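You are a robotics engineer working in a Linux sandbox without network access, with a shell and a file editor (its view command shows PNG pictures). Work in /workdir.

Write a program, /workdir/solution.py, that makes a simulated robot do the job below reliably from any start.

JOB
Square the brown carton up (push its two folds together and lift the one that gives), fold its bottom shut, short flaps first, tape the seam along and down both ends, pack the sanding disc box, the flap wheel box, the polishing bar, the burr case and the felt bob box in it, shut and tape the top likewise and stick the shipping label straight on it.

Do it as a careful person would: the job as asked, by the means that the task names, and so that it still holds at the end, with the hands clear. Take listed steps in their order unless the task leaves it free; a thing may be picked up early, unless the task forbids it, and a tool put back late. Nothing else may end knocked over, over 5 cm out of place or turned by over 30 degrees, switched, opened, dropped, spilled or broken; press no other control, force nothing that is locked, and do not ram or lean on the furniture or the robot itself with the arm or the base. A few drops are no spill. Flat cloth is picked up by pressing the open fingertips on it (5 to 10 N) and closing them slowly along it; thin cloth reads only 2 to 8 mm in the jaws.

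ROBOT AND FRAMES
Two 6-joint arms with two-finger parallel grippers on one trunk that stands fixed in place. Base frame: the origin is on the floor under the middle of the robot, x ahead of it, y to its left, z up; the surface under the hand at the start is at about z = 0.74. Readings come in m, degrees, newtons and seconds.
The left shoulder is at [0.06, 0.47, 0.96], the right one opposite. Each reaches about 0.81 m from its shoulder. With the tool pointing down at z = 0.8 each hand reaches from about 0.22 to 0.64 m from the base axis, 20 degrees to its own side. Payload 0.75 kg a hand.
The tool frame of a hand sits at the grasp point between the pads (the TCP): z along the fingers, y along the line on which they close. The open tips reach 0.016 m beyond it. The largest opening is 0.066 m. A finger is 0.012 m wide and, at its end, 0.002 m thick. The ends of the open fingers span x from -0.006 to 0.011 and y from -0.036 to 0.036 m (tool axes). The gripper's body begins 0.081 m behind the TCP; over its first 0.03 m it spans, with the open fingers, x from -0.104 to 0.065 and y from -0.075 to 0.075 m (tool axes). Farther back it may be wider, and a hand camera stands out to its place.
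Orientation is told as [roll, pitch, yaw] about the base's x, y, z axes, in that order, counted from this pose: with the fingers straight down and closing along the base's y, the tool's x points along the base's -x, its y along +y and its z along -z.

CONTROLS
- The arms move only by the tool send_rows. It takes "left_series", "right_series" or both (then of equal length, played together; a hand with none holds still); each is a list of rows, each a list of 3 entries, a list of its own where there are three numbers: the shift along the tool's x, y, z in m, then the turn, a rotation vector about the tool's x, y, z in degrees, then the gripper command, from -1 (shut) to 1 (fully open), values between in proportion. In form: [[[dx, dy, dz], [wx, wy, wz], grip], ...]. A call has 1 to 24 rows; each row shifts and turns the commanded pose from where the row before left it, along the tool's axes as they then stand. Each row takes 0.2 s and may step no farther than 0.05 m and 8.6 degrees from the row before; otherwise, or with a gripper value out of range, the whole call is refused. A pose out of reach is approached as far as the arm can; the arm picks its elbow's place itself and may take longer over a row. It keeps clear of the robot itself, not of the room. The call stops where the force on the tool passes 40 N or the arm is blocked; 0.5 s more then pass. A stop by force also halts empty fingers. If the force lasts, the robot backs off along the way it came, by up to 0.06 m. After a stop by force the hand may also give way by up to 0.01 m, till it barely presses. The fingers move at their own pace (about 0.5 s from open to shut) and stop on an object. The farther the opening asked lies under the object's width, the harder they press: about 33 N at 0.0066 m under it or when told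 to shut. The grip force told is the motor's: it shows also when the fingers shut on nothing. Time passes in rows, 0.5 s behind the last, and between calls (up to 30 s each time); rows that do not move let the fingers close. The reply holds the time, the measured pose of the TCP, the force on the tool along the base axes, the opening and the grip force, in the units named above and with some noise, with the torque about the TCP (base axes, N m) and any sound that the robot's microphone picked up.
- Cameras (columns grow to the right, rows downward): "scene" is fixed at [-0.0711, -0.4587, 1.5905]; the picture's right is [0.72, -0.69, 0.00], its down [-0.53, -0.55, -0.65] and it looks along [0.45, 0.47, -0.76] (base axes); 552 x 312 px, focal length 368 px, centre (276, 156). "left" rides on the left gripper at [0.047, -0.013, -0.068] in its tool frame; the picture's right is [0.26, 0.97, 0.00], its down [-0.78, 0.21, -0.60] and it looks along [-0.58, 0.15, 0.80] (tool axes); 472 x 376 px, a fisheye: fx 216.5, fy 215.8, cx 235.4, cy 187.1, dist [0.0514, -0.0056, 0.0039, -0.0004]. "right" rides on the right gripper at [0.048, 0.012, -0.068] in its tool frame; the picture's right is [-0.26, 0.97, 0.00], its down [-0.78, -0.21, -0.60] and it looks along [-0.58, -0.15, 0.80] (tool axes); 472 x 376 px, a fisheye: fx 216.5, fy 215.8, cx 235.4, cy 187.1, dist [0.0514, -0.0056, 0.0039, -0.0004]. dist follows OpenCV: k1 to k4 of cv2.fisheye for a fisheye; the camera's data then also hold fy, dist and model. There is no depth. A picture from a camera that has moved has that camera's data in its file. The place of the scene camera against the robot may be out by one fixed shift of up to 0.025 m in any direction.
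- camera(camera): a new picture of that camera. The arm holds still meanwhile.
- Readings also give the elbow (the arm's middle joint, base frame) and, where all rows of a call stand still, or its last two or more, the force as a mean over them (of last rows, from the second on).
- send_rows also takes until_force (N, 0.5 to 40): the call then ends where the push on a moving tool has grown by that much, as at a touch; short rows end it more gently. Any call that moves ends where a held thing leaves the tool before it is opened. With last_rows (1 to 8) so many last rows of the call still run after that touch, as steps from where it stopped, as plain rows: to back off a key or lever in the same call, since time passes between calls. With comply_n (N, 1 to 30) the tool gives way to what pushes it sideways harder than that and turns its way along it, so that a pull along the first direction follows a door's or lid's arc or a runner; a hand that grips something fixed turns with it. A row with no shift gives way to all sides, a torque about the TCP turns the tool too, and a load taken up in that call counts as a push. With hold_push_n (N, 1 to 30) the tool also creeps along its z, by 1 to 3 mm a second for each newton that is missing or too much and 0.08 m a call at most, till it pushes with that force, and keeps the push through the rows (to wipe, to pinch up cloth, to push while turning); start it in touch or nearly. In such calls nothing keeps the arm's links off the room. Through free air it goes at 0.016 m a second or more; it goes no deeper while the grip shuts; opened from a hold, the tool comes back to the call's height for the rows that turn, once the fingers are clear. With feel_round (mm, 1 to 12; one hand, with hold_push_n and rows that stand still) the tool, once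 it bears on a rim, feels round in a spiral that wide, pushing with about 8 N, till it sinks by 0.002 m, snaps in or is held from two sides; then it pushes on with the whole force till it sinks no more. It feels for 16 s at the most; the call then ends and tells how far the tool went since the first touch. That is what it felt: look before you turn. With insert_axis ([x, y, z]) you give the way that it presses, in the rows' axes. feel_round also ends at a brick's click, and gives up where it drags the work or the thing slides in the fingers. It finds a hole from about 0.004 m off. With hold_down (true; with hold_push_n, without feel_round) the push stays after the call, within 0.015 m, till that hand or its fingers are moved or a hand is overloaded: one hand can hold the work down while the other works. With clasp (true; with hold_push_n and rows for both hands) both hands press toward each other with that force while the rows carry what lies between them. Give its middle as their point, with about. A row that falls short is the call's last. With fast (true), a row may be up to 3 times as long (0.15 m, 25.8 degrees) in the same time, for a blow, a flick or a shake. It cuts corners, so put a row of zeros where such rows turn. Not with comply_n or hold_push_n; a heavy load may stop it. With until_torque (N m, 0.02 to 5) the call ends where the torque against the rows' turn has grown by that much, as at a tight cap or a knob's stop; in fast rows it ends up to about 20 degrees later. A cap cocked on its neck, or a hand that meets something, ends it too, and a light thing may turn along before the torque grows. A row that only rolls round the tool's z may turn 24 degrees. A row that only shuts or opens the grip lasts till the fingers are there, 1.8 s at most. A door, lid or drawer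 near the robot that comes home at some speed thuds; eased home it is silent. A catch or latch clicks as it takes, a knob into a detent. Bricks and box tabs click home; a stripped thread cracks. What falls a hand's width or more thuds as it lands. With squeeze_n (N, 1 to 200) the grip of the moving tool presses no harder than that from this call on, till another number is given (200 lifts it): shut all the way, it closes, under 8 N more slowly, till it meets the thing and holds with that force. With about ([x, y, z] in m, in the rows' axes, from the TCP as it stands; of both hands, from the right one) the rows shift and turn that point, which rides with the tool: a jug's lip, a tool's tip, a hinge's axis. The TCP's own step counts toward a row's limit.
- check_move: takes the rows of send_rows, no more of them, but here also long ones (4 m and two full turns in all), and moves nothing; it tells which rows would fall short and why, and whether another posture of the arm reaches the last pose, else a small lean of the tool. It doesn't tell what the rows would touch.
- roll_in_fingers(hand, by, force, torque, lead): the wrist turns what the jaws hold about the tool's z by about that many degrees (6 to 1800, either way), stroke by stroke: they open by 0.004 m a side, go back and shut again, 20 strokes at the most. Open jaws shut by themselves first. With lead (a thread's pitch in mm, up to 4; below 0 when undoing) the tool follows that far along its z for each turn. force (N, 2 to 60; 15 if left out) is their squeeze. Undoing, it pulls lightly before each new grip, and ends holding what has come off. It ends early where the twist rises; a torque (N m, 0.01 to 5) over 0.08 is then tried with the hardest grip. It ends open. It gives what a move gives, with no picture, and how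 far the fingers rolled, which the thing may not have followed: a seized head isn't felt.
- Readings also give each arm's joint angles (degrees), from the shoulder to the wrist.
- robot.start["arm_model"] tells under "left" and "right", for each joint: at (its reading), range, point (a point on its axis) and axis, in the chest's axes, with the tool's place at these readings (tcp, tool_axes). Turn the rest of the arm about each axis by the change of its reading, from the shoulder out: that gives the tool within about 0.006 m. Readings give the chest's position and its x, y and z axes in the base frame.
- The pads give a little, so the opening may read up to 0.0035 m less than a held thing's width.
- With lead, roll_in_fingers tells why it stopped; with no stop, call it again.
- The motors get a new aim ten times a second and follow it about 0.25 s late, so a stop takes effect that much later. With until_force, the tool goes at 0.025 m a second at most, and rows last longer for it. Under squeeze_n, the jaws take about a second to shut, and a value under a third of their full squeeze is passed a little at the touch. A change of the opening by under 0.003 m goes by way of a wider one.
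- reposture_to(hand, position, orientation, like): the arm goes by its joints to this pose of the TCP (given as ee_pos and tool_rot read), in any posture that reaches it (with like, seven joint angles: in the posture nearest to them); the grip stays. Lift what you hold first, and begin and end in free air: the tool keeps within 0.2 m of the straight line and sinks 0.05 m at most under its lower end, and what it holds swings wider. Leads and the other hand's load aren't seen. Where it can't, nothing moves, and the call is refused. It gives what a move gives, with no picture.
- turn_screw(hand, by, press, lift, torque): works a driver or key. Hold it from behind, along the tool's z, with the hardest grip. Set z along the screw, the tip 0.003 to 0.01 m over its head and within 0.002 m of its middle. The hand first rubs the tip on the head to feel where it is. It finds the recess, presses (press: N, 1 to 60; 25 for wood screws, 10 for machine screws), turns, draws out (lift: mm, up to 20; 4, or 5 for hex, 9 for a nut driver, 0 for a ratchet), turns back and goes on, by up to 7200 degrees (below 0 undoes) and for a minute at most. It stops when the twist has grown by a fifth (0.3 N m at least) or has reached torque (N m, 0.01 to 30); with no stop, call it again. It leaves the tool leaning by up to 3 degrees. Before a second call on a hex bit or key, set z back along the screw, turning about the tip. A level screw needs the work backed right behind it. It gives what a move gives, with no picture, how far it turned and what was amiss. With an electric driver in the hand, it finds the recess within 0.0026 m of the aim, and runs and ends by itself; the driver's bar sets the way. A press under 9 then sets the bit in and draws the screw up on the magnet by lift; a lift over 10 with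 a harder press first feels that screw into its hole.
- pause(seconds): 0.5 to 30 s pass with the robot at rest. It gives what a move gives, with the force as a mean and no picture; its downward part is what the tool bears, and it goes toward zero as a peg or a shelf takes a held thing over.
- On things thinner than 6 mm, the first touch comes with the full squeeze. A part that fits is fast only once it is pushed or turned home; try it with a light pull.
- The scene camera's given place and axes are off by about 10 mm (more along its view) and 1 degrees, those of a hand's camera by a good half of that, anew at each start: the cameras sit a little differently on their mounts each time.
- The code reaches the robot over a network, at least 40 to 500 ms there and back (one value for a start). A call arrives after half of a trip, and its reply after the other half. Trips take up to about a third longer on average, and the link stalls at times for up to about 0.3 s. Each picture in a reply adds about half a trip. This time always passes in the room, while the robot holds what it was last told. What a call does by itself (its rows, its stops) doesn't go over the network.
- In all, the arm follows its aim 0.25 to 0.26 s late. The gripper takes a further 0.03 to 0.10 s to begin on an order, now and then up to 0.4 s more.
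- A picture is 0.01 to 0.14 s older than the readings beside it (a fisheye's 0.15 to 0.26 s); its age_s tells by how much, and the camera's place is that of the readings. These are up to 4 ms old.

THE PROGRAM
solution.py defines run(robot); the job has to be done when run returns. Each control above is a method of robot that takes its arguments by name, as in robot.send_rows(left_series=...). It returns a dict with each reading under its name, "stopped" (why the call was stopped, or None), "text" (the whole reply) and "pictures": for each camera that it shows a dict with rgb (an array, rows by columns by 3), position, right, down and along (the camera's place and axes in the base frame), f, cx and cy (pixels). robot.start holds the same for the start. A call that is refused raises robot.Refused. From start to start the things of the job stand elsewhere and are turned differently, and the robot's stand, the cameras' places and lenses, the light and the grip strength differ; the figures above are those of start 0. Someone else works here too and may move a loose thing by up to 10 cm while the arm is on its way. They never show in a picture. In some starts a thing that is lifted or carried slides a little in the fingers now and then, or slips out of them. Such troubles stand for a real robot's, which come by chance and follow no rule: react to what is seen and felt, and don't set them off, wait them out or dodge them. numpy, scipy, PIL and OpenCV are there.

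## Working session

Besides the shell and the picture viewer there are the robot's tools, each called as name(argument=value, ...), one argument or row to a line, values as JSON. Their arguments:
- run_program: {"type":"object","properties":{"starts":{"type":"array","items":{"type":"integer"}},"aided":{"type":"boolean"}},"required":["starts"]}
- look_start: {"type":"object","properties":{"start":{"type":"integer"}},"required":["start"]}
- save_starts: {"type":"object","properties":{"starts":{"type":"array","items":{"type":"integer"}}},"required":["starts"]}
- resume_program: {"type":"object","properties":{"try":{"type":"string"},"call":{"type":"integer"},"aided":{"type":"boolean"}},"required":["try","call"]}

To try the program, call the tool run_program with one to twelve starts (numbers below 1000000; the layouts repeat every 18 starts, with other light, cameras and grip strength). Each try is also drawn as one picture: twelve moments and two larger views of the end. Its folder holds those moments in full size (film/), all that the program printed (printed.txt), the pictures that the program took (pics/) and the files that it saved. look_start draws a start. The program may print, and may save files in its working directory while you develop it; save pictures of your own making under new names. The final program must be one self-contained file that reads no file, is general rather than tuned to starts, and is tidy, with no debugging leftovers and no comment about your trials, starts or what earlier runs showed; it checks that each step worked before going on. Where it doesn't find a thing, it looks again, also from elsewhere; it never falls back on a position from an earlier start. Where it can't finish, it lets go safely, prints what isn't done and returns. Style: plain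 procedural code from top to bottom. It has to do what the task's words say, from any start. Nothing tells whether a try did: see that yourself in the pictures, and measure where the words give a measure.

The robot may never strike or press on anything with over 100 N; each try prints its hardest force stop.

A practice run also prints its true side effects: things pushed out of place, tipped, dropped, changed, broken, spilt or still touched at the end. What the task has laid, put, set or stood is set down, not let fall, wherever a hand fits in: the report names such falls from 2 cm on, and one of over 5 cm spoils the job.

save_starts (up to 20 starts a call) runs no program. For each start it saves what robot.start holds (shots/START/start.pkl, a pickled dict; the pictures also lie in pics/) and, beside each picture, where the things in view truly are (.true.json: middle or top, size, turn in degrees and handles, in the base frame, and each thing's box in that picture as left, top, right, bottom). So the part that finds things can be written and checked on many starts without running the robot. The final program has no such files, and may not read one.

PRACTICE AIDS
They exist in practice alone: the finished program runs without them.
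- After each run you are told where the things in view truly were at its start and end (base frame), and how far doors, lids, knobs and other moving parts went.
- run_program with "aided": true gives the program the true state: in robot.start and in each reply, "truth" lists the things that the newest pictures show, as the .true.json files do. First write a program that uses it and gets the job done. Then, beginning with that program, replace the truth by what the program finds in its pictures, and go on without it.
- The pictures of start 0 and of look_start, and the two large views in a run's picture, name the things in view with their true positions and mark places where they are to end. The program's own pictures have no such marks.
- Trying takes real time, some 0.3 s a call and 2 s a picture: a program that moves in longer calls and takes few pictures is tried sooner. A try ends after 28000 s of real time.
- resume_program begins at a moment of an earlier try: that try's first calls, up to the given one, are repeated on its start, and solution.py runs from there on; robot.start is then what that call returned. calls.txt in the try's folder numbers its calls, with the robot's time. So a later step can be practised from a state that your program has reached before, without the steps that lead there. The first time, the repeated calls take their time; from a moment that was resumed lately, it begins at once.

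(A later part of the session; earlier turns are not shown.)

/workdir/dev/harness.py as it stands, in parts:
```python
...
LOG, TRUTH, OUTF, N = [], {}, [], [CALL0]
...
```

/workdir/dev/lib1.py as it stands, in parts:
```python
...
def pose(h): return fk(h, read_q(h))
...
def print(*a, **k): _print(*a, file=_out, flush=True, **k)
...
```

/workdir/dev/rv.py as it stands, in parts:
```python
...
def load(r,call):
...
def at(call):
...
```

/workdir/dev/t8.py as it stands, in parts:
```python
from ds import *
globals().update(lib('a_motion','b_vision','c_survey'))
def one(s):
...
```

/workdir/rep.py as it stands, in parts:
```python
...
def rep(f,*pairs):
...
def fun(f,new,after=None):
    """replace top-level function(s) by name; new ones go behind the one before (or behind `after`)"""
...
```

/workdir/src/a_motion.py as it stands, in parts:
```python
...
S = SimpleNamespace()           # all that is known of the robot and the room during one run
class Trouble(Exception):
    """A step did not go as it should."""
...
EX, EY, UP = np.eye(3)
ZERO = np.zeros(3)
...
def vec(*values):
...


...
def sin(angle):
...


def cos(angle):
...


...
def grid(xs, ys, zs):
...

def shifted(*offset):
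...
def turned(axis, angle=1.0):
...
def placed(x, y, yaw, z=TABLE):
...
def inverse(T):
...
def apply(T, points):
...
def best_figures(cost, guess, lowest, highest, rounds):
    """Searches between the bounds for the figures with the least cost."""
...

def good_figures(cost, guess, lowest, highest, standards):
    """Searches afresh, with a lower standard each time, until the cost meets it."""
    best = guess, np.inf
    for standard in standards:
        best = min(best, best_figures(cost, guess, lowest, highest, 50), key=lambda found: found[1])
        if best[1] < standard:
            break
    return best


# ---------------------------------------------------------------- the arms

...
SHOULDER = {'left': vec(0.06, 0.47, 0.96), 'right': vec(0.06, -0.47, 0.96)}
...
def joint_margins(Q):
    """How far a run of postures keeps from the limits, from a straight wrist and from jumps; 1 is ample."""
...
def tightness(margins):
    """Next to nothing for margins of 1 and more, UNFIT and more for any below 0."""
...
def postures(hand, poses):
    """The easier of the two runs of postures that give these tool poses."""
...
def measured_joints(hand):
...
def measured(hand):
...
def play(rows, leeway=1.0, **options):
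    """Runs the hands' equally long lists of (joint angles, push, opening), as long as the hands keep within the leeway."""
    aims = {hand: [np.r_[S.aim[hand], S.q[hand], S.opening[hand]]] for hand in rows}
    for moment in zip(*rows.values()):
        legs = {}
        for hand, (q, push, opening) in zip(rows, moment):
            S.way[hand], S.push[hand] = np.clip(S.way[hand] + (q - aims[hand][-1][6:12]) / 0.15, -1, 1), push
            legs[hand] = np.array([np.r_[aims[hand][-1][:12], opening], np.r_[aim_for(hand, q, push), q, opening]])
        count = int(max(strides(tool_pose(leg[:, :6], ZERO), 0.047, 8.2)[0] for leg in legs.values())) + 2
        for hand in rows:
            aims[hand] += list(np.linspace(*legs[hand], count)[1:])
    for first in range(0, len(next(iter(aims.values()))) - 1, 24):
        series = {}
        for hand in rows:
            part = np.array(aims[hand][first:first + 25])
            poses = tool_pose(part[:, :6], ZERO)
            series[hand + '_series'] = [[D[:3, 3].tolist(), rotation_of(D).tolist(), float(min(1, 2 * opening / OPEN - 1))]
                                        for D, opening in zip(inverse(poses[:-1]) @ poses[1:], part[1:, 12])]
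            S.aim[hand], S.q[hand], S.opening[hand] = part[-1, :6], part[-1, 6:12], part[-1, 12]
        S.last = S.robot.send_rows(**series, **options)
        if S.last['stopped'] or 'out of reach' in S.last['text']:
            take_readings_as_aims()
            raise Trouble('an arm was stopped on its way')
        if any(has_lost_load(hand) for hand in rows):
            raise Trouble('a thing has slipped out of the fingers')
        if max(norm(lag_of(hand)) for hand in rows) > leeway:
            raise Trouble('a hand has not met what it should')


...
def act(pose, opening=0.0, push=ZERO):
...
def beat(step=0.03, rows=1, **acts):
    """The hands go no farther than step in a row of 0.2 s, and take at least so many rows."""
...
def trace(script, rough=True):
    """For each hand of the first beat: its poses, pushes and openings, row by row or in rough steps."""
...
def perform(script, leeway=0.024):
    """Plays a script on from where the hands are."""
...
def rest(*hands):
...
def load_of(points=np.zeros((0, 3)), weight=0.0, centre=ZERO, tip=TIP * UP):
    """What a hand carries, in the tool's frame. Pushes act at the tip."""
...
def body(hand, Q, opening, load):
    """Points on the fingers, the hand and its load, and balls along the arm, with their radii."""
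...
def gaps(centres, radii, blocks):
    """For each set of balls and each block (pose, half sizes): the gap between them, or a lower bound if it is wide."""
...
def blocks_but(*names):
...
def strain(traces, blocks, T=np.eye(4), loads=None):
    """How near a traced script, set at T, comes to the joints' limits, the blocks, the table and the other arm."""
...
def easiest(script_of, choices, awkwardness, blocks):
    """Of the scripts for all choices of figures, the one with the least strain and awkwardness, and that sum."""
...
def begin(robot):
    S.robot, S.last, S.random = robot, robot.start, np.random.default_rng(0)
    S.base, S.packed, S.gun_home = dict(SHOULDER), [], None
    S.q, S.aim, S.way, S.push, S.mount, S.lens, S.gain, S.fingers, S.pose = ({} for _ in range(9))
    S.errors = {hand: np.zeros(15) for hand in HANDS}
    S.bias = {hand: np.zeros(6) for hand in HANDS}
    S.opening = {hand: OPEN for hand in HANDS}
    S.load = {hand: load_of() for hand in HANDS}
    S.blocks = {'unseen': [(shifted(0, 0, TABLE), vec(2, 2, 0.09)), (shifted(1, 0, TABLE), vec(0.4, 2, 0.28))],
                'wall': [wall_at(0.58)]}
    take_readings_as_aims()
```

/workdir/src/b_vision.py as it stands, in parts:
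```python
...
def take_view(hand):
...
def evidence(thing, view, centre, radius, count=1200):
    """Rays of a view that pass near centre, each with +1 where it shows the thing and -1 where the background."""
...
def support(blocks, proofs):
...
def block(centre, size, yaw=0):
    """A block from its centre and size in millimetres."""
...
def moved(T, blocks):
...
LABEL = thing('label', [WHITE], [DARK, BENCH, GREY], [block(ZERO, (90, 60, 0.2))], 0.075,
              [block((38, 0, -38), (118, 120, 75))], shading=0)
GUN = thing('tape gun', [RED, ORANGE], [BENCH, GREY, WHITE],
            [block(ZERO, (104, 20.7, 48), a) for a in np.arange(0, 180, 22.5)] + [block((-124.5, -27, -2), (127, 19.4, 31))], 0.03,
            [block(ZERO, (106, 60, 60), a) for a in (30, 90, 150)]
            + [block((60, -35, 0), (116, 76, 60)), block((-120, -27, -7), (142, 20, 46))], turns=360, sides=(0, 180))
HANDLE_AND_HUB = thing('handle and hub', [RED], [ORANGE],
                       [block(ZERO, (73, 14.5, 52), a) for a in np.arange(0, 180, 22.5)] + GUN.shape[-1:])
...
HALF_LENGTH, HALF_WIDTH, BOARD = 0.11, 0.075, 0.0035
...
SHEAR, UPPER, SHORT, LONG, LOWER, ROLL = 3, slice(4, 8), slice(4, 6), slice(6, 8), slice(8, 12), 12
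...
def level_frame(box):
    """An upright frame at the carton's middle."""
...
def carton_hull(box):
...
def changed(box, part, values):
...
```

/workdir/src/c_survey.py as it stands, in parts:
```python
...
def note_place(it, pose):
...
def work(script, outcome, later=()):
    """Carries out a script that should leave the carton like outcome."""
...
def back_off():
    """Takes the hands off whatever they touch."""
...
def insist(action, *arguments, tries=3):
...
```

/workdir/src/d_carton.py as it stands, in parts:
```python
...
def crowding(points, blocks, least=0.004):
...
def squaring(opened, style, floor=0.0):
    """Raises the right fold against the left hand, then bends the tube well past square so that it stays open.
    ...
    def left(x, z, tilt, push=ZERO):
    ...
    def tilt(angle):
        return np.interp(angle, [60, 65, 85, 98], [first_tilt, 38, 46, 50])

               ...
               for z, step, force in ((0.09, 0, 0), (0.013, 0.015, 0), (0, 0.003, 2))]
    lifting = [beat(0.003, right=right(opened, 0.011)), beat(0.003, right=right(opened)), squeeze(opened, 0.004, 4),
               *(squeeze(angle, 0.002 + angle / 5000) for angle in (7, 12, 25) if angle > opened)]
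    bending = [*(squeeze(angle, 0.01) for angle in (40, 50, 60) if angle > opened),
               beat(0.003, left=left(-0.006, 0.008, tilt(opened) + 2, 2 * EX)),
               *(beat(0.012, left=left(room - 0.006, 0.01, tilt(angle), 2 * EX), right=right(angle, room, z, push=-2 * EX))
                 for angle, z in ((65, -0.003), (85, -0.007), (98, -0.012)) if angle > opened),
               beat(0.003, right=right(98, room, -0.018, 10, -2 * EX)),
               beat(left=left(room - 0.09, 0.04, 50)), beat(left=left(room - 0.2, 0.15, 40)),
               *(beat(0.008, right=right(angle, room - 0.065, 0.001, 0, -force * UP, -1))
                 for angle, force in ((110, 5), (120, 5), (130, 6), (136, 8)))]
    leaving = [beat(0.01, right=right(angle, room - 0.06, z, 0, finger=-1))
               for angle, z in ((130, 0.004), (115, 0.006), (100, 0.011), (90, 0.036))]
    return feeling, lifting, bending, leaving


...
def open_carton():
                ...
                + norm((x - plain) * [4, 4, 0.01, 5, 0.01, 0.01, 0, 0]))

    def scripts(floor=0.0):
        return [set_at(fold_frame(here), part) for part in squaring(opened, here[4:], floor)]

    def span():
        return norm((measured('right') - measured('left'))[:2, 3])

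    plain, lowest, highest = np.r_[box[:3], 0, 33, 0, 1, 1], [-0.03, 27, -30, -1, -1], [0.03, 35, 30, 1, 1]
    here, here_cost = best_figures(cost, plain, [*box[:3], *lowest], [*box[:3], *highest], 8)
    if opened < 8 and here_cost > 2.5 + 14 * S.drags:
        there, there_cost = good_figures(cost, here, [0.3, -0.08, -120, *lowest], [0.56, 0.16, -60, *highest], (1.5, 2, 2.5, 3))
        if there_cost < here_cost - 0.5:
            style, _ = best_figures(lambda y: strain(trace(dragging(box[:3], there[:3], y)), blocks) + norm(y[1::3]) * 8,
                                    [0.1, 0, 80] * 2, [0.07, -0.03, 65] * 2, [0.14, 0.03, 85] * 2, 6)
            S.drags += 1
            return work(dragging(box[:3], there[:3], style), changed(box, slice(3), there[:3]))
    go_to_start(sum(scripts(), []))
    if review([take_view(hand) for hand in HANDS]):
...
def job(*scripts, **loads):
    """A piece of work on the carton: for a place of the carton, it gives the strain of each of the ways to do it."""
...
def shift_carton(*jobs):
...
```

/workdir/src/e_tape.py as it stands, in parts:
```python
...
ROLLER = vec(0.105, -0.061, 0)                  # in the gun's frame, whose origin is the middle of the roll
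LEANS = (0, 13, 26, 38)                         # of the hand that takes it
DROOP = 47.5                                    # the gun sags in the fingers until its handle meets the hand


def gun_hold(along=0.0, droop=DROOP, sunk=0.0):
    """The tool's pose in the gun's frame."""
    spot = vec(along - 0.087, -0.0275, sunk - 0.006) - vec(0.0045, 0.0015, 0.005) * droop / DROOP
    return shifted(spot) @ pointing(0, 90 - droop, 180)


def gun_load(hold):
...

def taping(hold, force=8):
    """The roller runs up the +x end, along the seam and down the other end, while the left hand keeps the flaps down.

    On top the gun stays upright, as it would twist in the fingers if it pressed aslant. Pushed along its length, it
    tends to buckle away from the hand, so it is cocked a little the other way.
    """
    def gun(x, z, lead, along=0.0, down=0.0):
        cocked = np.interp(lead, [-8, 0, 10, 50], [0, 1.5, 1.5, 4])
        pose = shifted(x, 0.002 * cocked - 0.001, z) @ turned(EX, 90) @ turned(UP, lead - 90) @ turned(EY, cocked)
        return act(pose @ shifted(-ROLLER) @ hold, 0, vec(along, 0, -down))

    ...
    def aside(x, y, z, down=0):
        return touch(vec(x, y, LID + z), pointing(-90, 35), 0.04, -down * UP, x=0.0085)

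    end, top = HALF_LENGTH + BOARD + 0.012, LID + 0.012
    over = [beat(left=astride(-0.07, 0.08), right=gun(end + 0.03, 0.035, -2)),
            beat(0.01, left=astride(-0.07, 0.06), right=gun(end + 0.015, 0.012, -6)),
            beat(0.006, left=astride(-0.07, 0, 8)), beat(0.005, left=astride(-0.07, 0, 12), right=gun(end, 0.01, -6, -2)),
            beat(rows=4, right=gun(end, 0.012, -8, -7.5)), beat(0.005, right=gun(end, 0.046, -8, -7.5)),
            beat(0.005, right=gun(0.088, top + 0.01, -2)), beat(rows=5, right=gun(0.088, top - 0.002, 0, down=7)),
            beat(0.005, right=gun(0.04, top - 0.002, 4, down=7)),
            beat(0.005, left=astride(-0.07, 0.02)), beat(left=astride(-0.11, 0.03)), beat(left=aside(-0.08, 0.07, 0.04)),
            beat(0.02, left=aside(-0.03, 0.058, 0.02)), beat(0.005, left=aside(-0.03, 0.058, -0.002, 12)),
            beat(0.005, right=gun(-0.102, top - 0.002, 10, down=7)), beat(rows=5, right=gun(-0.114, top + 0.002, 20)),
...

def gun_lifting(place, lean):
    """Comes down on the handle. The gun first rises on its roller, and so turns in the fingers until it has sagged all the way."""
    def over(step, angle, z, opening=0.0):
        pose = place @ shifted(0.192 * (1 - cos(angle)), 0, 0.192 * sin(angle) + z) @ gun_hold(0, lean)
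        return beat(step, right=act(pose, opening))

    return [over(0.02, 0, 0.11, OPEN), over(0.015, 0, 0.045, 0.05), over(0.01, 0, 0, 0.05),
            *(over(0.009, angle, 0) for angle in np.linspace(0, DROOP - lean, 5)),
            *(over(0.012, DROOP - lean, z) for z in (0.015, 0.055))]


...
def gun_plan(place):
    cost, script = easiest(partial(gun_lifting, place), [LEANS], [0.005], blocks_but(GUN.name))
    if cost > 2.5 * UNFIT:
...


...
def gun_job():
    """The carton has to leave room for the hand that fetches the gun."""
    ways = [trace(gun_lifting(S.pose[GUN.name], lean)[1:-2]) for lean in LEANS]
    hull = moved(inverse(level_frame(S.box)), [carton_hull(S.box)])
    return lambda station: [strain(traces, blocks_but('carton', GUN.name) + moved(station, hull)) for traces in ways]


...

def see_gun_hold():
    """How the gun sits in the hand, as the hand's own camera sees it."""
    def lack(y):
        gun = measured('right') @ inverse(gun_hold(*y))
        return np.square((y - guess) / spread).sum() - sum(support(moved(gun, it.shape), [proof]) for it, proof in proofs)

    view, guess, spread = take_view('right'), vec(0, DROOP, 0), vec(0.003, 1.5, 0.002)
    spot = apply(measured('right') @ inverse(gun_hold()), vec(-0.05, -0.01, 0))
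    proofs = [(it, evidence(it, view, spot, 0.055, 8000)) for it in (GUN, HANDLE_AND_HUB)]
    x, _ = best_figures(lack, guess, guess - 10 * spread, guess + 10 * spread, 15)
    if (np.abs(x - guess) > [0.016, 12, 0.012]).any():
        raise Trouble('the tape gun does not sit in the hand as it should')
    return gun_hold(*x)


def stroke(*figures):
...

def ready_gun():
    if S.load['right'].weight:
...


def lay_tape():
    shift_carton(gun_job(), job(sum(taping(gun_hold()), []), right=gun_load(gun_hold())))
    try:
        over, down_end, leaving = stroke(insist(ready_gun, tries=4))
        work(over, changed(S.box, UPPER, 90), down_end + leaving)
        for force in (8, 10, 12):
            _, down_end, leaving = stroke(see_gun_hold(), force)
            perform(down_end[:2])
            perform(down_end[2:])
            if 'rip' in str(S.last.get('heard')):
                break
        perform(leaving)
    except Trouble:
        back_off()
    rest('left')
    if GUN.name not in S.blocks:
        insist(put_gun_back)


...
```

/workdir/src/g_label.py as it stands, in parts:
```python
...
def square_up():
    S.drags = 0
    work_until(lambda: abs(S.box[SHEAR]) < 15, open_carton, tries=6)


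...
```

View /workdir/view/a.png

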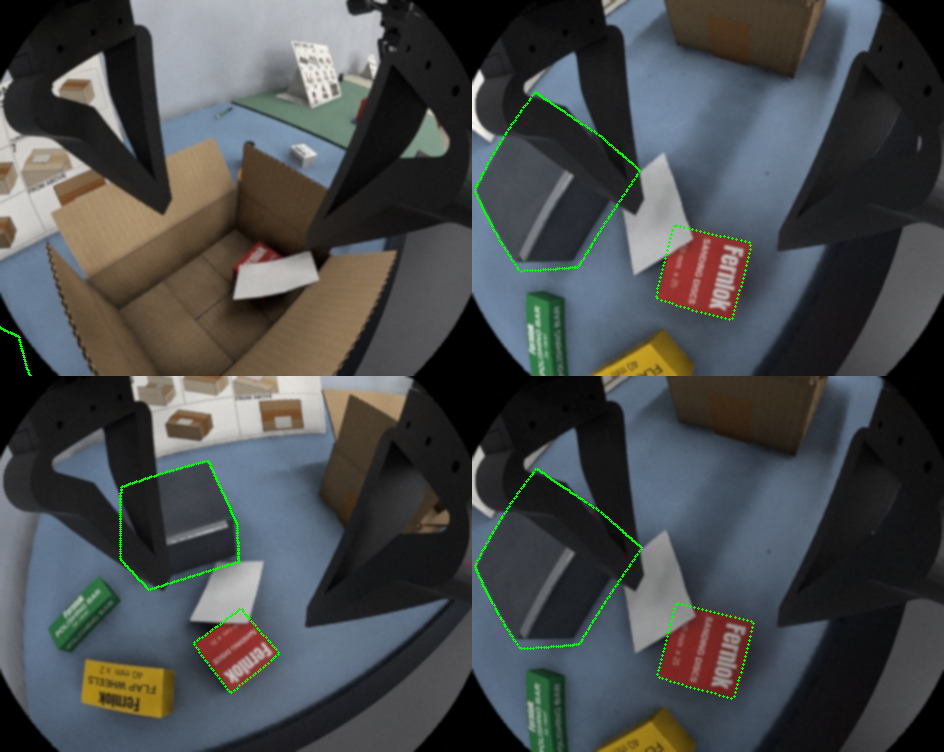

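```bash
cd /workdir && awk '$1>=80 && $1<=140' runs/054_start16/out.txt | grep -v -e agreement | cut -c1-170 | head -40; cat > /tmp/h2.py <<'E'
load('54_16',95)
print('edge',S.edge)
for c in list(range(95,103))+list(range(108,115))+list(range(121,131)):
    at(c); q=measured_joints('left'); t=TRUTH['shipping label']
    cen,rad=body('left',q[None],S.last['left_grip_width'],load_of()); T,h=S.blocks['label'][0]
    g=[gaps(cen[:,[i]],rad[[i]],[(T,h)])[0,0] for i in range(len(rad))]; i=np.argmin(g)
    print(c,LG[c][0],LG[c][1]['who'][-4:-2],t['centre'],t.get('tilt'),measured('left')[:3,3],'gap %.0f pt %d'%(g[i]*1000,i),apply(inverse(T),cen[0,i]),S.last['left_ft_force'])
E
python dev/rv.py /tmp/h2.py | grep -v camera
```

```text
86 t180  errors [ 1.4  0.6  0.1 -3.3  0.2  0. ] [ 0.  -0.2 -0.3  0.9 -0.9  1.4] bias [ 0.06  0.2   0.05  0.14 -0.09 -0.05] [-0.07  0.11  0.   -0.07 -0.    0.07] 
86 t180    place tape gun [ 0.424 -0.222  0.77 ] -4
86 t180    place label [0.389 0.334 0.815] -4
86 t180    place sanding disc box [0.26  0.32  0.759] 16 err [0. 0. 0.] -0.2 tilt 0
86 t180    place flap wheel box [0.261 0.44  0.758] 70 err [-1.   0.2  0. ] 1.5 tilt 0
86 t180    place polishing bar [0.363 0.489 0.753] -63 err [-0.6  1.9  0. ] -0.2 tilt 0
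86 t180    place burr case [ 0.244 -0.41   0.751] 32 err [ 3.8 -0.1  0. ] 2.4 tilt 0
86 t180    place felt bob box [ 0.444 -0.402  0.757] -20 err [5.1 1.3 0. ] 1.6 tilt 0
86 t180 STEP 1 squaring the carton up
90 t220    open_carton l err[ 0 -1 -1] F[-1  0  2] w0.0 r err[0 0 0] F[0 0 2] w0.0 |  
92 t227    open_carton l err[ 4 -1 -1] F[-1  1 -3] w0.0 r err[-1 -2 -1] F[-1  0 -4] w0.0 | (369.5 37.5 746)? yaw -91.7 tilt 0 wall 2.0 b[0 0 0 0] t[0? 0 0 0] 
95 t231  SEEN (356.6 40.3) yaw -91.1 wall 2 up[0 0 0 0] low[0 0 0 0] roll 90 cpu 3
95 t231  TRUE (355.0 40.0 746) yaw -91.7 tilt 0 wall 2.0 b[0 0 0 0] t[0? 0 0 0]
100 t243 STOP stopped in row 6 (left hand): the force on the tool passed its limit at 48 N (the readings are from after the stop); the commanded pose is now the measured 
100 t245 TROUBLE an arm was stopped on its way ['open_carton', 'work', 'carry_out', 'perform', 'play']
102 t249    back_off l err[-2 -3  4] F[ 0  0 -4] w0.0 | (355.0 40.0 746) yaw -91.7 tilt 0 wall 2.0 b[0? 0 0 0?] t[0 0? 0 0?] 
104 t253    back_off r err[ 3  3 19] F[-1 -1 -3] w66.0 | (355.0 40.0 746) yaw -91.7 tilt 0 wall 2.0 b[0? 0 0 0?] t[0 0? 0 0?] 
108 t259  SEEN (357.1 40.0) yaw -90.9 wall 2 up[0 0 0 0] low[0 0 0 0] roll 90 cpu 5
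108 t259  TRUE (355.0 40.0 746) yaw -91.7 tilt 0 wall 2.0 b[0 0 0 0] t[0? 0 0? 0?]
113 t273 STOP stopped in row 6 (left hand): the force on the tool passed its limit at 61 N (the readings are from after the stop); the commanded pose is now the measured 
113 t275 TROUBLE an arm was stopped on its way ['open_carton', 'work', 'carry_out', 'perform', 'play']
115 t280    back_off l err[ 1 -2  4] F[ 1 -1 -4] w0.0 | (355.0 40.0 746) yaw -91.7 tilt 0 wall 2.0 b[0? 0 0 0?] t[0 0? 0 0?] 
117 t284    back_off r err[ 3  4 17] F[ 0 -1 -4] w66.0 | (355.0 40.0 746) yaw -91.7 tilt 0 wall 2.0 b[0? 0 0 0?] t[0 0? 0 0?] 
121 t290  SEEN (356.9 40.1) yaw -90.9 wall 2 up[0 0 0 0] low[0 0 0 0] roll 90 cpu 3
121 t290  TRUE (355.0 40.0 746) yaw -91.7 tilt 0 wall 2.0 b[0 0 0 0] t[0? 0 0? 0?]
126 t304    open_carton l err[1 2 0] F[-2  1  3] w0.0 r err[ 1 -3 -1] F[1 0 3] w66.0 |  
127 t305    open_carton l err[2 0 2] F[-9  7 12] w0.0 r err[-1 -3  1] F[-4 -7 14] w66.0 |  
128 t307    open_carton r err[ 0  0 -3] F[-1 -1 -3] w66.0 |  
129 t309    open_carton l err[5 0 2] F[-4 25  7] w0.0 r err[3 1 3] F[ -4 -29   2] w66.0 | (359.0 44.5 747) yaw -91.7 tilt 0 wall 2.5999999999999943 b[0? 0 0 0] t[0 0? 0? 
130 t313    open_carton l err[8 0 2] F[-1 13  8] w0.0 r err[5 1 5] F[  0 -11   0] w66.0 | (361.0 51.5 778) yaw -91.7 tilt 0 wall 27.0 b[0? 0 0 0] t[0 0 0? 0?] 
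133 t326    open_carton l err[2 1 0] F[ 1 -1 -4] w0.0 r err[ 1 -1  5] F[ -4 -14  17] w65.5 | (358.0 73.0 796) yaw -90.6 tilt 0 wall 135.0 b[0? 0 0 0] t[0 0 0 0?] 
135 t351    open_carton r err[-2  1  0] F[4 8 0] w66.0 | (353.5 21.0 818) yaw -91.1 tilt 0 wall 92.7 b[0? 0 0 0] t[0 0? 0 0?] 
138 t357  SEEN (356.8 20.6) yaw -90.3 wall 92 up[4 1 1 0] low[1 2 0 0] roll 90 cpu 6
138 t357  TRUE (353.5 21.0 818) yaw -91.1 tilt 0 wall 92.7 b[0 0 0 0?] t[0 0 0 0?]
138 t357 STEP 2 turning it bottom up
edge 0.17000000000000004
96 send_rows ['go_to_start', 'travel'] [0.388, 0.333, 0.815] 0 [0.336 0.24  0.845] gap 40 pt 20 [-0.053 -0.09   0.13 ] [1.1, -0.1, 2.4]
99 send_rows ['travel', 'stay'] [0.388, 0.333, 0.815] 0 [0.336 0.241 0.845] gap 40 pt 20 [-0.054 -0.089  0.13 ] [0.5, 0.1, 3.3]
100 send_rows ['wrapped', 'perform'] [0.388, 0.333, 0.815] 0 [0.344 0.239 0.791] gap -0 pt 15 [-0.059 -0.053  0.035] [-3.6, 1.9, 12.5]
101 pause ['work_until', 'back_off'] [0.388, 0.333, 0.815] 0 [0.344 0.239 0.791] gap 0 pt 15 [-0.059 -0.054  0.035] [-3.1, 0.8, 12.4]
102 send_rows ['wrapped', 'perform'] [0.388, 0.333, 0.815] 0 [0.341 0.252 0.891] gap 40 pt 4 [-0.068 -0.089  0.123] [-0.4, -0.5, -4.0]
109 send_rows ['go_to_start', 'travel'] [0.388, 0.333, 0.815] 0 [0.331 0.241 0.844] gap 40 pt 20 [-0.058 -0.092  0.13 ] [0.7, -0.3, 2.7]
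112 send_rows ['travel', 'stay'] [0.388, 0.333, 0.815] 0 [0.332 0.241 0.843] gap 40 pt 20 [-0.057 -0.091  0.128] [-0.3, 0.0, 2.2]
113 send_rows ['wrapped', 'perform'] [0.389, 0.333, 0.814] 1 [0.338 0.241 0.785] gap 2 pt 21 [-0.061 -0.033  0.039] [-0.5, 0.2, -0.9]
114 pause ['work_until', 'back_off'] [0.389, 0.333, 0.814] 1 [0.339 0.241 0.786] gap 4 pt 15 [-0.063 -0.053  0.03 ] [-0.5, 1.1, -0.6]
122 send_rows ['go_to_start', 'travel'] [0.388, 0.333, 0.815] 1 [0.335 0.24  0.844] gap 40 pt 20 [-0.055 -0.091  0.129] [1.7, 0.2, 2.4]
125 send_rows ['travel', 'stay'] [0.388, 0.333, 0.815] 1 [0.334 0.24  0.843] gap 40 pt 20 [-0.055 -0.091  0.128] [0.7, 0.4, 2.4]
126 send_rows ['wrapped', 'perform'] [0.391, 0.333, 0.811] 6 [0.335 0.241 0.767] gap 2 pt 32 [-0.06  -0.021  0.038] [-1.6, 1.0, 2.7]
127 send_rows ['wrapped', 'perform'] [0.392, 0.332, 0.816] 16 [0.336 0.24  0.756] gap 0 pt 32 [-0.059 -0.022  0.027] [-8.6, 6.8, 11.8]
128 send_rows ['wrapped', 'perform'] [0.391, 0.332, 0.815] 15 [0.336 0.24  0.756] gap 0 pt 32 [-0.059 -0.022  0.027] [-9.2, 7.9, 14.0]
129 send_rows ['wrapped', 'perform'] [0.393, 0.333, 0.816] 17 [0.339 0.24  0.756] gap -3 pt 32 [-0.056 -0.022  0.027] [-4.5, 24.9, 7.1]
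130 send_rows ['wrapped', 'perform'] [0.393, 0.335, 0.816] 17 [0.342 0.239 0.756] gap -5 pt 32 [-0.054 -0.021  0.027] [-0.6, 13.1, 8.0]
```

```bash
cd /workdir && cat > dev/sq.py <<'E'
def sq(r,call,rounds=60,seeds=3,lo=[0.3,-0.08,-120,-0.03,27,-30,-1,-1],hi=[0.56,0.16,-60,0.03,35,30,1,1]):
    load(r,call); box,blocks,opened=S.box,blocks_but('carton'),2
    note_place(LABEL,S.pose['label']); blocks=blocks_but('carton')
    names=['robot']*3+[n for n,b in S.blocks.items() if n!='carton' for _ in b]
    swept = grid(np.linspace(-0.185, 0.185, 15), np.linspace(-0.124, 0.124, 11), [0.025])
    ff=lambda x: placed(*x[:3]) @ shifted(-HALF_LENGTH - HALF_WIDTH * cos(opened), x[3], 0)
    cost=lambda x: strain(trace(sum(squaring(opened, x[4:])[:3], [])), blocks, ff(x)) + crowding(apply(placed(*x[:3]), swept), blocks, 0) + tightness(vec(x[0] - S.edge - 0.06) / 0.02)
    for s in range(seeds):
        t=time.time(); x,c=best_figures(cost,np.r_[box[:3],0,33,0,1,1],lo,hi,rounds); o=''
        for hand,(P,_,op) in trace(sum(squaring(opened, x[4:])[:3], [])).items():
            Q=postures(hand,ff(x)@P); g=gaps(*body(hand,Q,op,load_of()),blocks)
            o+=' %s:'%hand[0]+' '.join('%s %.0f@%d'%(names[k][:5],g[:,k].min()*1000,g[:,k].argmin()) for k in range(len(blocks)) if g[:,k].min()<.014)+' j%.1f'%joint_margins(Q).min()
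        g=gaps(apply(placed(*x[:3]), swept)[None],0,blocks)[0]
        print(x,'%.1f'%c,o,'flat',[(names[k][:5],round(g[k]*1000)) for k in range(len(g)) if g[k]<.012],'%.0fs'%(time.time()-t))
E
python dev/rv.py dev/sq.py "sq('54_16',86,50,4); print([(n,T[:3,3],h) for n in S.blocks if n not in S.pose and n!='carton' for T,h in S.blocks[n]][:6]); sq('54_16',86,80,4,[0.28,-0.08,-140,-0.04,27,-45,-1,-1],[0.56,0.16,-40,0.04,35,45,1,1])"
```

```text
[  0.326   0.035 -89.428  -0.026  27.638 -20.731   0.074   0.977] 1.4  l:label 6@3 sandi 12@14 j2.1 r: j1.9 flat [('robot', 10)] 14s
[  0.345   0.041 -90.101  -0.025  27.     -0.901  -0.839  -0.511] 1.9  l:label 4@3 j1.7 r: j1.5 flat [] 15s
[  0.337   0.038 -90.41   -0.029  27.001  -5.581  -0.918   0.752] 1.9  l:label 4@3 j1.8 r: j1.7 flat [] 14s
[  0.339   0.039 -90.648  -0.03   27.003  -4.981  -0.959   0.507] 1.9  l:label 4@3 j1.8 r: j1.6 flat [] 14s
[('wall', array([0.   , 1.622, 0.   ]), array([2., 1., 3.])), ('leaflet', array([0.75 , 0.161, 0.853]), array([0.06, 0.25, 0.16]))]
[  0.361   0.042 -90.651  -0.038  27.001   1.449  -0.36   -0.56 ] 1.9  l:label 4@3 j1.6 r: j1.4 flat [] 22s
[  0.343   0.039 -90.622  -0.036  27.002  -5.727  -0.21    0.488] 1.8  l:label 4@3 j1.8 r: j1.7 flat [] 11s
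[  0.341   0.038 -90.064  -0.039  27.     -9.171  -0.408   0.364] 1.8  l:label 4@3 j1.8 r: j1.8 flat [] 17s
[  0.34    0.041 -90.134  -0.018  27.      0.126  -0.08   -0.555] 1.9  l:label 4@3 j1.6 r: j1.5 flat [] 15s
```

```bash
cd /workdir && python - <<'E'
from rep import *
rep('b_vision',"[block((38, 0, -38), (118, 120, 75))], shading=0)","[block((38, 0, -38), (124, 126, 80)), block(ZERO, (106, 76, 16))], shading=0)")
E
python dev/rv.py dev/sq.py "sq('54_16',86,50,3); sq('54_16',86,50,3,[0.4,-0.08,-140,-0.04,27,-45,-1,-1],[0.56,0.16,-100,0.04,35,45,1,1]); sq('54_16',86,50,3,[0.28,-0.08,-85,-0.04,27,-45,-1,-1],[0.56,0.16,-40,0.04,35,45,1,1])"
```

```text
[  0.33    0.017 -85.995  -0.03   27.013  -6.399  -0.035  -0.125] 5.5  l:label 6@3 label 6@3 sandi 4@20 j1.4 r:tape  13@3 j1.1 flat [('robot', 3), ('tape ', 6), ('tape ', 6)] 16s
[  0.333   0.032 -86.396  -0.03   27.004  -2.256  -0.792  -0.592] 13.7  l:label 2@3 label 5@20 sandi 4@20 j1.3 r: j1.4 flat [('robot', 8)] 16s
[  0.333   0.02  -88.112  -0.025  29.888  -0.32    0.055  -0.28 ] 7.8  l:robot 3@20 label 4@20 label 5@20 sandi 4@20 j1.4 r: j1.4 flat [('tape ', 12), ('tape ', 5), ('tape ', 8)] 16s
[   0.409    0.02  -134.713    0.036   30.413   44.989    0.332    0.375] 57.6  l: j0.4 r: j-2.4 flat [('robot', 1), ('leafl', 4), ('tape ', 6), ('tape ', 2)] 16s
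[   0.409    0.02  -134.738    0.036   33.009   44.839    0.486    0.286] 57.6  l: j0.4 r: j-2.4 flat [('robot', 1), ('leafl', 4), ('tape ', 6), ('tape ', 2)] 13s
[   0.406    0.027 -101.433   -0.023   31.233  -44.925   -0.259   -0.096] 35.7  l:label -20@3 label 5@2 j0.7 r:tape  11@3 tape  8@3 j0.1 flat [('tape ', 6), ('tape ', 1), ('tape ', 9)] 14s
[  0.39    0.036 -62.756  -0.001  27.195 -34.113   0.122   0.351] 6.3  l:robot 9@3 label 5@3 label 6@20 sandi 4@20 j1.3 r:tape  9@3 j1.3 flat [('robot', 5), ('tape ', 5), ('tape ', 5), ('label', 11)] 15s
[  0.396   0.045 -59.237  -0.024  27.519 -31.534  -0.488   0.67 ] 6.6  l:label 11@20 label 10@20 sandi 4@20 j0.9 r:tape  10@3 j1.5 flat [('robot', 5), ('tape ', 2), ('tape ', 5), ('label', 2)] 15s
[  0.397   0.045 -59.426  -0.023  27.131 -31.017  -0.149   0.135] 6.5  l:label 10@3 label 9@20 sandi 4@20 j0.9 r:tape  11@3 j1.4 flat [('robot', 6), ('tape ', 2), ('tape ', 5), ('label', 2)] 11s
```

```bash
cd /workdir && python - <<'E'
from rep import *
rep('d_carton',"[first_tilt, 38, 46, 50]","[first_tilt, first_tilt + 3, 46, 50]")
E
python dev/rv.py dev/sq.py "sq('54_16',86,50,4);  sq('54_16',86,50,2,[0.28,-0.08,-85,-0.04,27,-45,-1,-1],[0.56,0.16,-40,0.04,35,45,1,1]); sq('54_16',86,50,3,[0.3,-0.08,-120,-0.045,25,-30,-1,-1],[0.56,0.16,-60,0.045,35,30,1,1])"
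```

```text
[  0.335   0.03  -88.393  -0.029  27.081  -1.086   0.823   0.582] 7.3  l:robot 4@13 label 4@20 label 4@3 sandi 4@20 j1.2 r: j2.0 flat [] 18s
[  0.392   0.04  -63.014  -0.004  27.011 -22.659  -0.321   0.126] 14.7  l:label 2@3 label 6@20 sandi 4@20 j1.0 r:tape  9@3 tape  14@5 j1.3 flat [('robot', 8), ('tape ', 9), ('tape ', 6), ('label', 8)] 18s
[  0.398   0.035 -64.922  -0.     27.156  -9.322   0.225   0.556] 7.8  l:robot 6@13 label 5@19 label 4@3 sandi 4@20 j0.7 r:tape  8@3 j1.2 flat [('tape ', 4), ('tape ', 4)] 19s
[  0.33    0.023 -87.18   -0.03   27.001  -1.837  -0.348   0.295] 13.3  l:label 2@3 label 9@20 sandi 4@20 j1.1 r: j2.0 flat [('robot', 7), ('tape ', 9), ('tape ', 11)] 15s
[  0.396   0.045 -59.502  -0.023  27.166 -31.149  -0.315   0.366] 6.6  l:label 10@3 label 9@20 sandi 4@20 j0.9 r:tape  11@3 j1.4 flat [('robot', 5), ('tape ', 2), ('tape ', 5), ('label', 2)] 11s
[  0.338   0.021 -84.184  -0.04   27.05  -10.798  -0.362  -0.284] 3.7  l:label 10@3 label 8@20 sandi 4@20 j1.4 r: j0.9 flat [('robot', 5), ('tape ', 9)] 13s
[  0.339   0.025 -84.428  -0.045  25.003 -11.303  -0.079  -0.114] 3.1  l:label 10@3 label 9@20 sandi 4@20 j1.3 r: j1.0 flat [('robot', 8)] 12s
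[  0.34    0.025 -84.281  -0.045  25.075 -11.296  -0.729  -0.51 ] 3.1  l:label 10@3 label 9@20 sandi 4@20 j1.3 r: j1.0 flat [('robot', 8)] 14s
[  0.335   0.02  -88.053  -0.031  26.166 -10.93    0.607   0.392] 5.0  l:robot 6@3 label 6@20 label 6@13 sandi 4@20 j1.6 r: j1.9 flat [('tape ', 5), ('tape ', 7)] 10s
```

```bash
cd /workdir && python - <<'E'
from rep import *
rep('d_carton',"beat(left=left(room - 0.09, 0.04, 50)), beat(left=left(room - 0.2, 0.15, 40)),","beat(left=left(room - 0.05, 0.06, 46)), beat(left=left(room - 0.18, 0.17, 36)),",
"[-0.03, 27, -30, -1, -1], [0.03, 35, 30, 1, 1]","[-0.038, 27, -30, -1, -1], [0.038, 35, 30, 1, 1]")
E
sed -i 's/-0.03,27/-0.038,27/; s/-60,0.03,/-60,0.038,/' dev/sq.py; python dev/rv.py dev/sq.py "sq('54_16',86,50,6)"
```

```text
[  0.333   0.02  -87.611  -0.025  27.002  -9.794   0.463  -0.911] 3.8  l:robot 7@3 label 5@13 label 7@13 sandi 11@3 j1.7 r: j1.3 flat [('robot', 11), ('tape ', 6), ('tape ', 8)] 12s
[  0.395   0.037 -64.02   -0.     27.025 -15.553   0.888   0.962] 5.6  l:robot 4@13 label 5@2 label 5@13 sandi 11@3 j0.9 r:tape  10@3 j1.2 flat [('tape ', 6), ('tape ', 6), ('label', 10)] 13s
[  0.333   0.025 -89.085  -0.029  27.014  -0.823   0.859   1.   ] 5.3  l:robot 4@13 label 4@2 label 7@13 sandi 11@3 j1.2 r: j1.9 flat [('tape ', 9)] 12s
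[  0.341   0.026 -87.307  -0.031  27.037  -2.558   0.145  -0.368] 5.5  l:robot 4@13 label 3@3 label 8@13 sandi 11@3 j1.2 r: j1.4 flat [('tape ', 10), ('tape ', 11)] 15s
[  0.393   0.037 -63.828   0.002  27.001 -16.163   0.839   0.083] 5.5  l:robot 5@13 label 5@2 label 6@13 sandi 11@3 j0.9 r:tape  12@3 j1.1 flat [('robot', 11), ('tape ', 6), ('tape ', 6), ('label', 11)] 14s
[  0.329   0.028 -88.268  -0.038  27.     -1.908  -0.57    0.698] 11.6  l:label 2@3 label 11@14 sandi 11@3 j1.2 r: j1.8 flat [('robot', 9)] 15s
```

```bash
cd /workdir
python - <<'E'
from rep import *
fun('a_motion','''def good_figures(cost, guess, lowest, highest, standards):
    """Searches afresh and then closely round what it found, with a lower standard each time, until the cost meets it."""
    best, span = (guess, np.inf), np.subtract(highest, lowest) / 12
    for standard in standards:
        x, _ = best_figures(cost, guess, lowest, highest, 40)
        best = min(best, best_figures(cost, x, np.maximum(x - span, lowest), np.minimum(x + span, highest), 15),
                   key=lambda found: found[1])
        if best[1] < standard:
            break
    return best
''')
rep('d_carton',"[*box[:3], *highest], 8)","[*box[:3], *highest], 15)","2.5 + 14 * S.drags","2.5 + 4 * S.drags")
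rep('g_label',"open_carton, tries=6","open_carton, tries=8")
rep('a_motion',"""        if S.last['stopped'] or 'out of reach'""","""        S.rips += str(S.last.get('heard')).count('rip')
        if S.last['stopped'] or 'out of reach'""",
"S.base, S.packed, S.gun_home = dict(SHOULDER), [], None","S.base, S.packed, S.gun_home, S.rips, S.cocked = dict(SHOULDER), [], None, 0, 2.5")
rep('e_tape',"""LEANS = (0, 13, 26, 38)                         # of the hand that takes it
""","""LEANS = (0, 13, 26, 38)                         # of the hand that takes it
TWISTS = (0, -8, 8, -16, 16)                    # of the jaws against the handle, where the wrist cannot turn square to it
""",
"def taping(hold, force=8):","def taping(hold, force=8):",
"[0, 1.5, 1.5, 4])","[1, S.cocked, S.cocked, S.cocked + 2])",
"0.002 * cocked - 0.001","0.002 * cocked - 0.003",
"gun(0.088, top - 0.002, 0, down=7)","gun(0.088, top - 0.002, 5, down=7)",
"gun(0.04, top - 0.002, 4, down=7)","gun(0.04, top - 0.002, 9, down=7)",
"def gun_lifting(place, lean):","def gun_lifting(place, lean, twist):",
"""        pose = place @ shifted(0.192 * (1 - cos(angle)), 0, 0.192 * sin(angle) + z) @ gun_hold(0, lean)
        return beat(step, right=act(pose, opening))

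""","""        pose = place @ shifted(0.192 * (1 - cos(angle)), 0, 0.192 * sin(angle) + z) @ gun_hold(0, lean)
        return beat(step, right=act(pose, opening))

    place = place @ shifted(GRIP_SPOT) @ turned(UP, twist) @ shifted(-GRIP_SPOT)
""",
"""    spot = vec(along - 0.087, -0.0275, sunk - 0.006) - vec(0.0045, 0.0015, 0.005) * droop / DROOP""",
"""    spot = GRIP_SPOT + [along, 0, sunk] - vec(0.0045, 0.0015, 0.005) * droop / DROOP""",
"LEANS = (0","GRIP_SPOT = vec(-0.087, -0.0275, -0.006)\nLEANS = (0",
"[LEANS], [0.005], blocks_but(GUN.name))","[LEANS, TWISTS], [0.005, 0.06], blocks_but(GUN.name))",
"""    ways = [trace(gun_lifting(S.pose[GUN.name], lean)[1:-2]) for lean in LEANS]
    hull = moved(inverse(level_frame(S.box)), [carton_hull(S.box)])
    return lambda station: [strain(traces, blocks_but('carton', GUN.name) + moved(station, hull)) for traces in ways]""",
"""    blocks, lifting = blocks_but('carton', GUN.name), partial(gun_lifting, S.pose[GUN.name])
    ways = [trace(easiest(lifting, [[lean], TWISTS], [0, 0.06], blocks)[1][1:-2]) for lean in LEANS]
    hull = moved(inverse(level_frame(S.box)), [carton_hull(S.box)])
    return lambda station: [strain(traces, blocks + moved(station, hull)) for traces in ways]""")
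fun('e_tape','''def see_gun_hold():
    """How the gun sits in the hand: halfway between what the hand's own camera shows and what is usual."""
    def lack(y):
        gun = measured('right') @ inverse(gun_hold(*y))
        return np.square((y - guess) / spread).sum() - sum(support(moved(gun, it.shape), [proof]) for it, proof in proofs)

    view, guess, spread = take_view('right'), vec(-0.007, DROOP - 0.5, 0.002), vec(0.003, 1.5, 0.002)
    spot = apply(measured('right') @ inverse(gun_hold()), vec(-0.05, -0.01, 0))
    proofs = [(it, evidence(it, view, spot, 0.055, 8000)) for it in (GUN, HANDLE_AND_HUB)]
    x, _ = best_figures(lack, guess, guess - 10 * spread, guess + 10 * spread, 15)
    if (np.abs(x - guess) > [0.016, 7, 0.012]).any():
        raise Trouble('the tape gun does not sit in the hand as it should')
    return gun_hold(*vec(0, DROOP + 0.5, 0) + (x - guess) * [0.7, 0.3, 0.7])
''')
fun('e_tape','''def tape_far_end(hold):
    """The gun gives in the fingers, so the push is raised until the wrist feels it and the tape is heard to unwind."""
    for force in (8, 10, 12, 14):
        near, pressing, *rolling = stroke(hold, force)[1]
        perform([pressing] if S.push['right'].any() else [near, pressing])
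        if force > 12 or (measured('right') @ inverse(hold))[:3, 2] @ S.last['right_ft_torque'] < -0.95:
            S.rips = 0
            perform(rolling)
            if S.rips:
                return
''',after='ready_gun')
fun('e_tape','''def lay_tape():
    shift_carton(gun_job(), job(sum(taping(gun_hold()), []), right=gun_load(gun_hold())))
    try:
        hold, S.rips = insist(ready_gun, tries=4), 0
        over, down_end, leaving = stroke(hold)
        work(over, changed(S.box, UPPER, 90), down_end + leaving)
        if S.rips > 4:
            tape_far_end(hold)
        else:
            S.cocked += 1.5
        perform(leaving)
    except Trouble:
        back_off()
    rest('left')
    if GUN.name not in S.blocks:
        insist(put_gun_back)
''')
E
grep -h heard runs/054_start*/out.txt | awk '{print}' | head -0; python - <<'E'
import re,glob
for f in sorted(glob.glob('/workdir/runs/054_start*/out.txt')):
    o=[];n=None
    for l in open(f):
        if ' hold ' in l and 'lead 5' not in l and 'lead 4' not in l: n=0
        elif ' hold ' in l or 'does not sit' in l: o.append(n)
        elif 'heard' in l and n is not None: n+=l.count('rip')
    print(o,end=' ')
E
```

```text
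[8, 10, 10] [3, 3, 2, 2, 2] [10, 8, 9, 10] [11] [9, 9] [9, 9, 8, 8, 8, 8, 9] [9, 9] [8, 9, 8] [None, 10, 7, 7, 9] [7, 7, 10, 10, 9, 9] 
```

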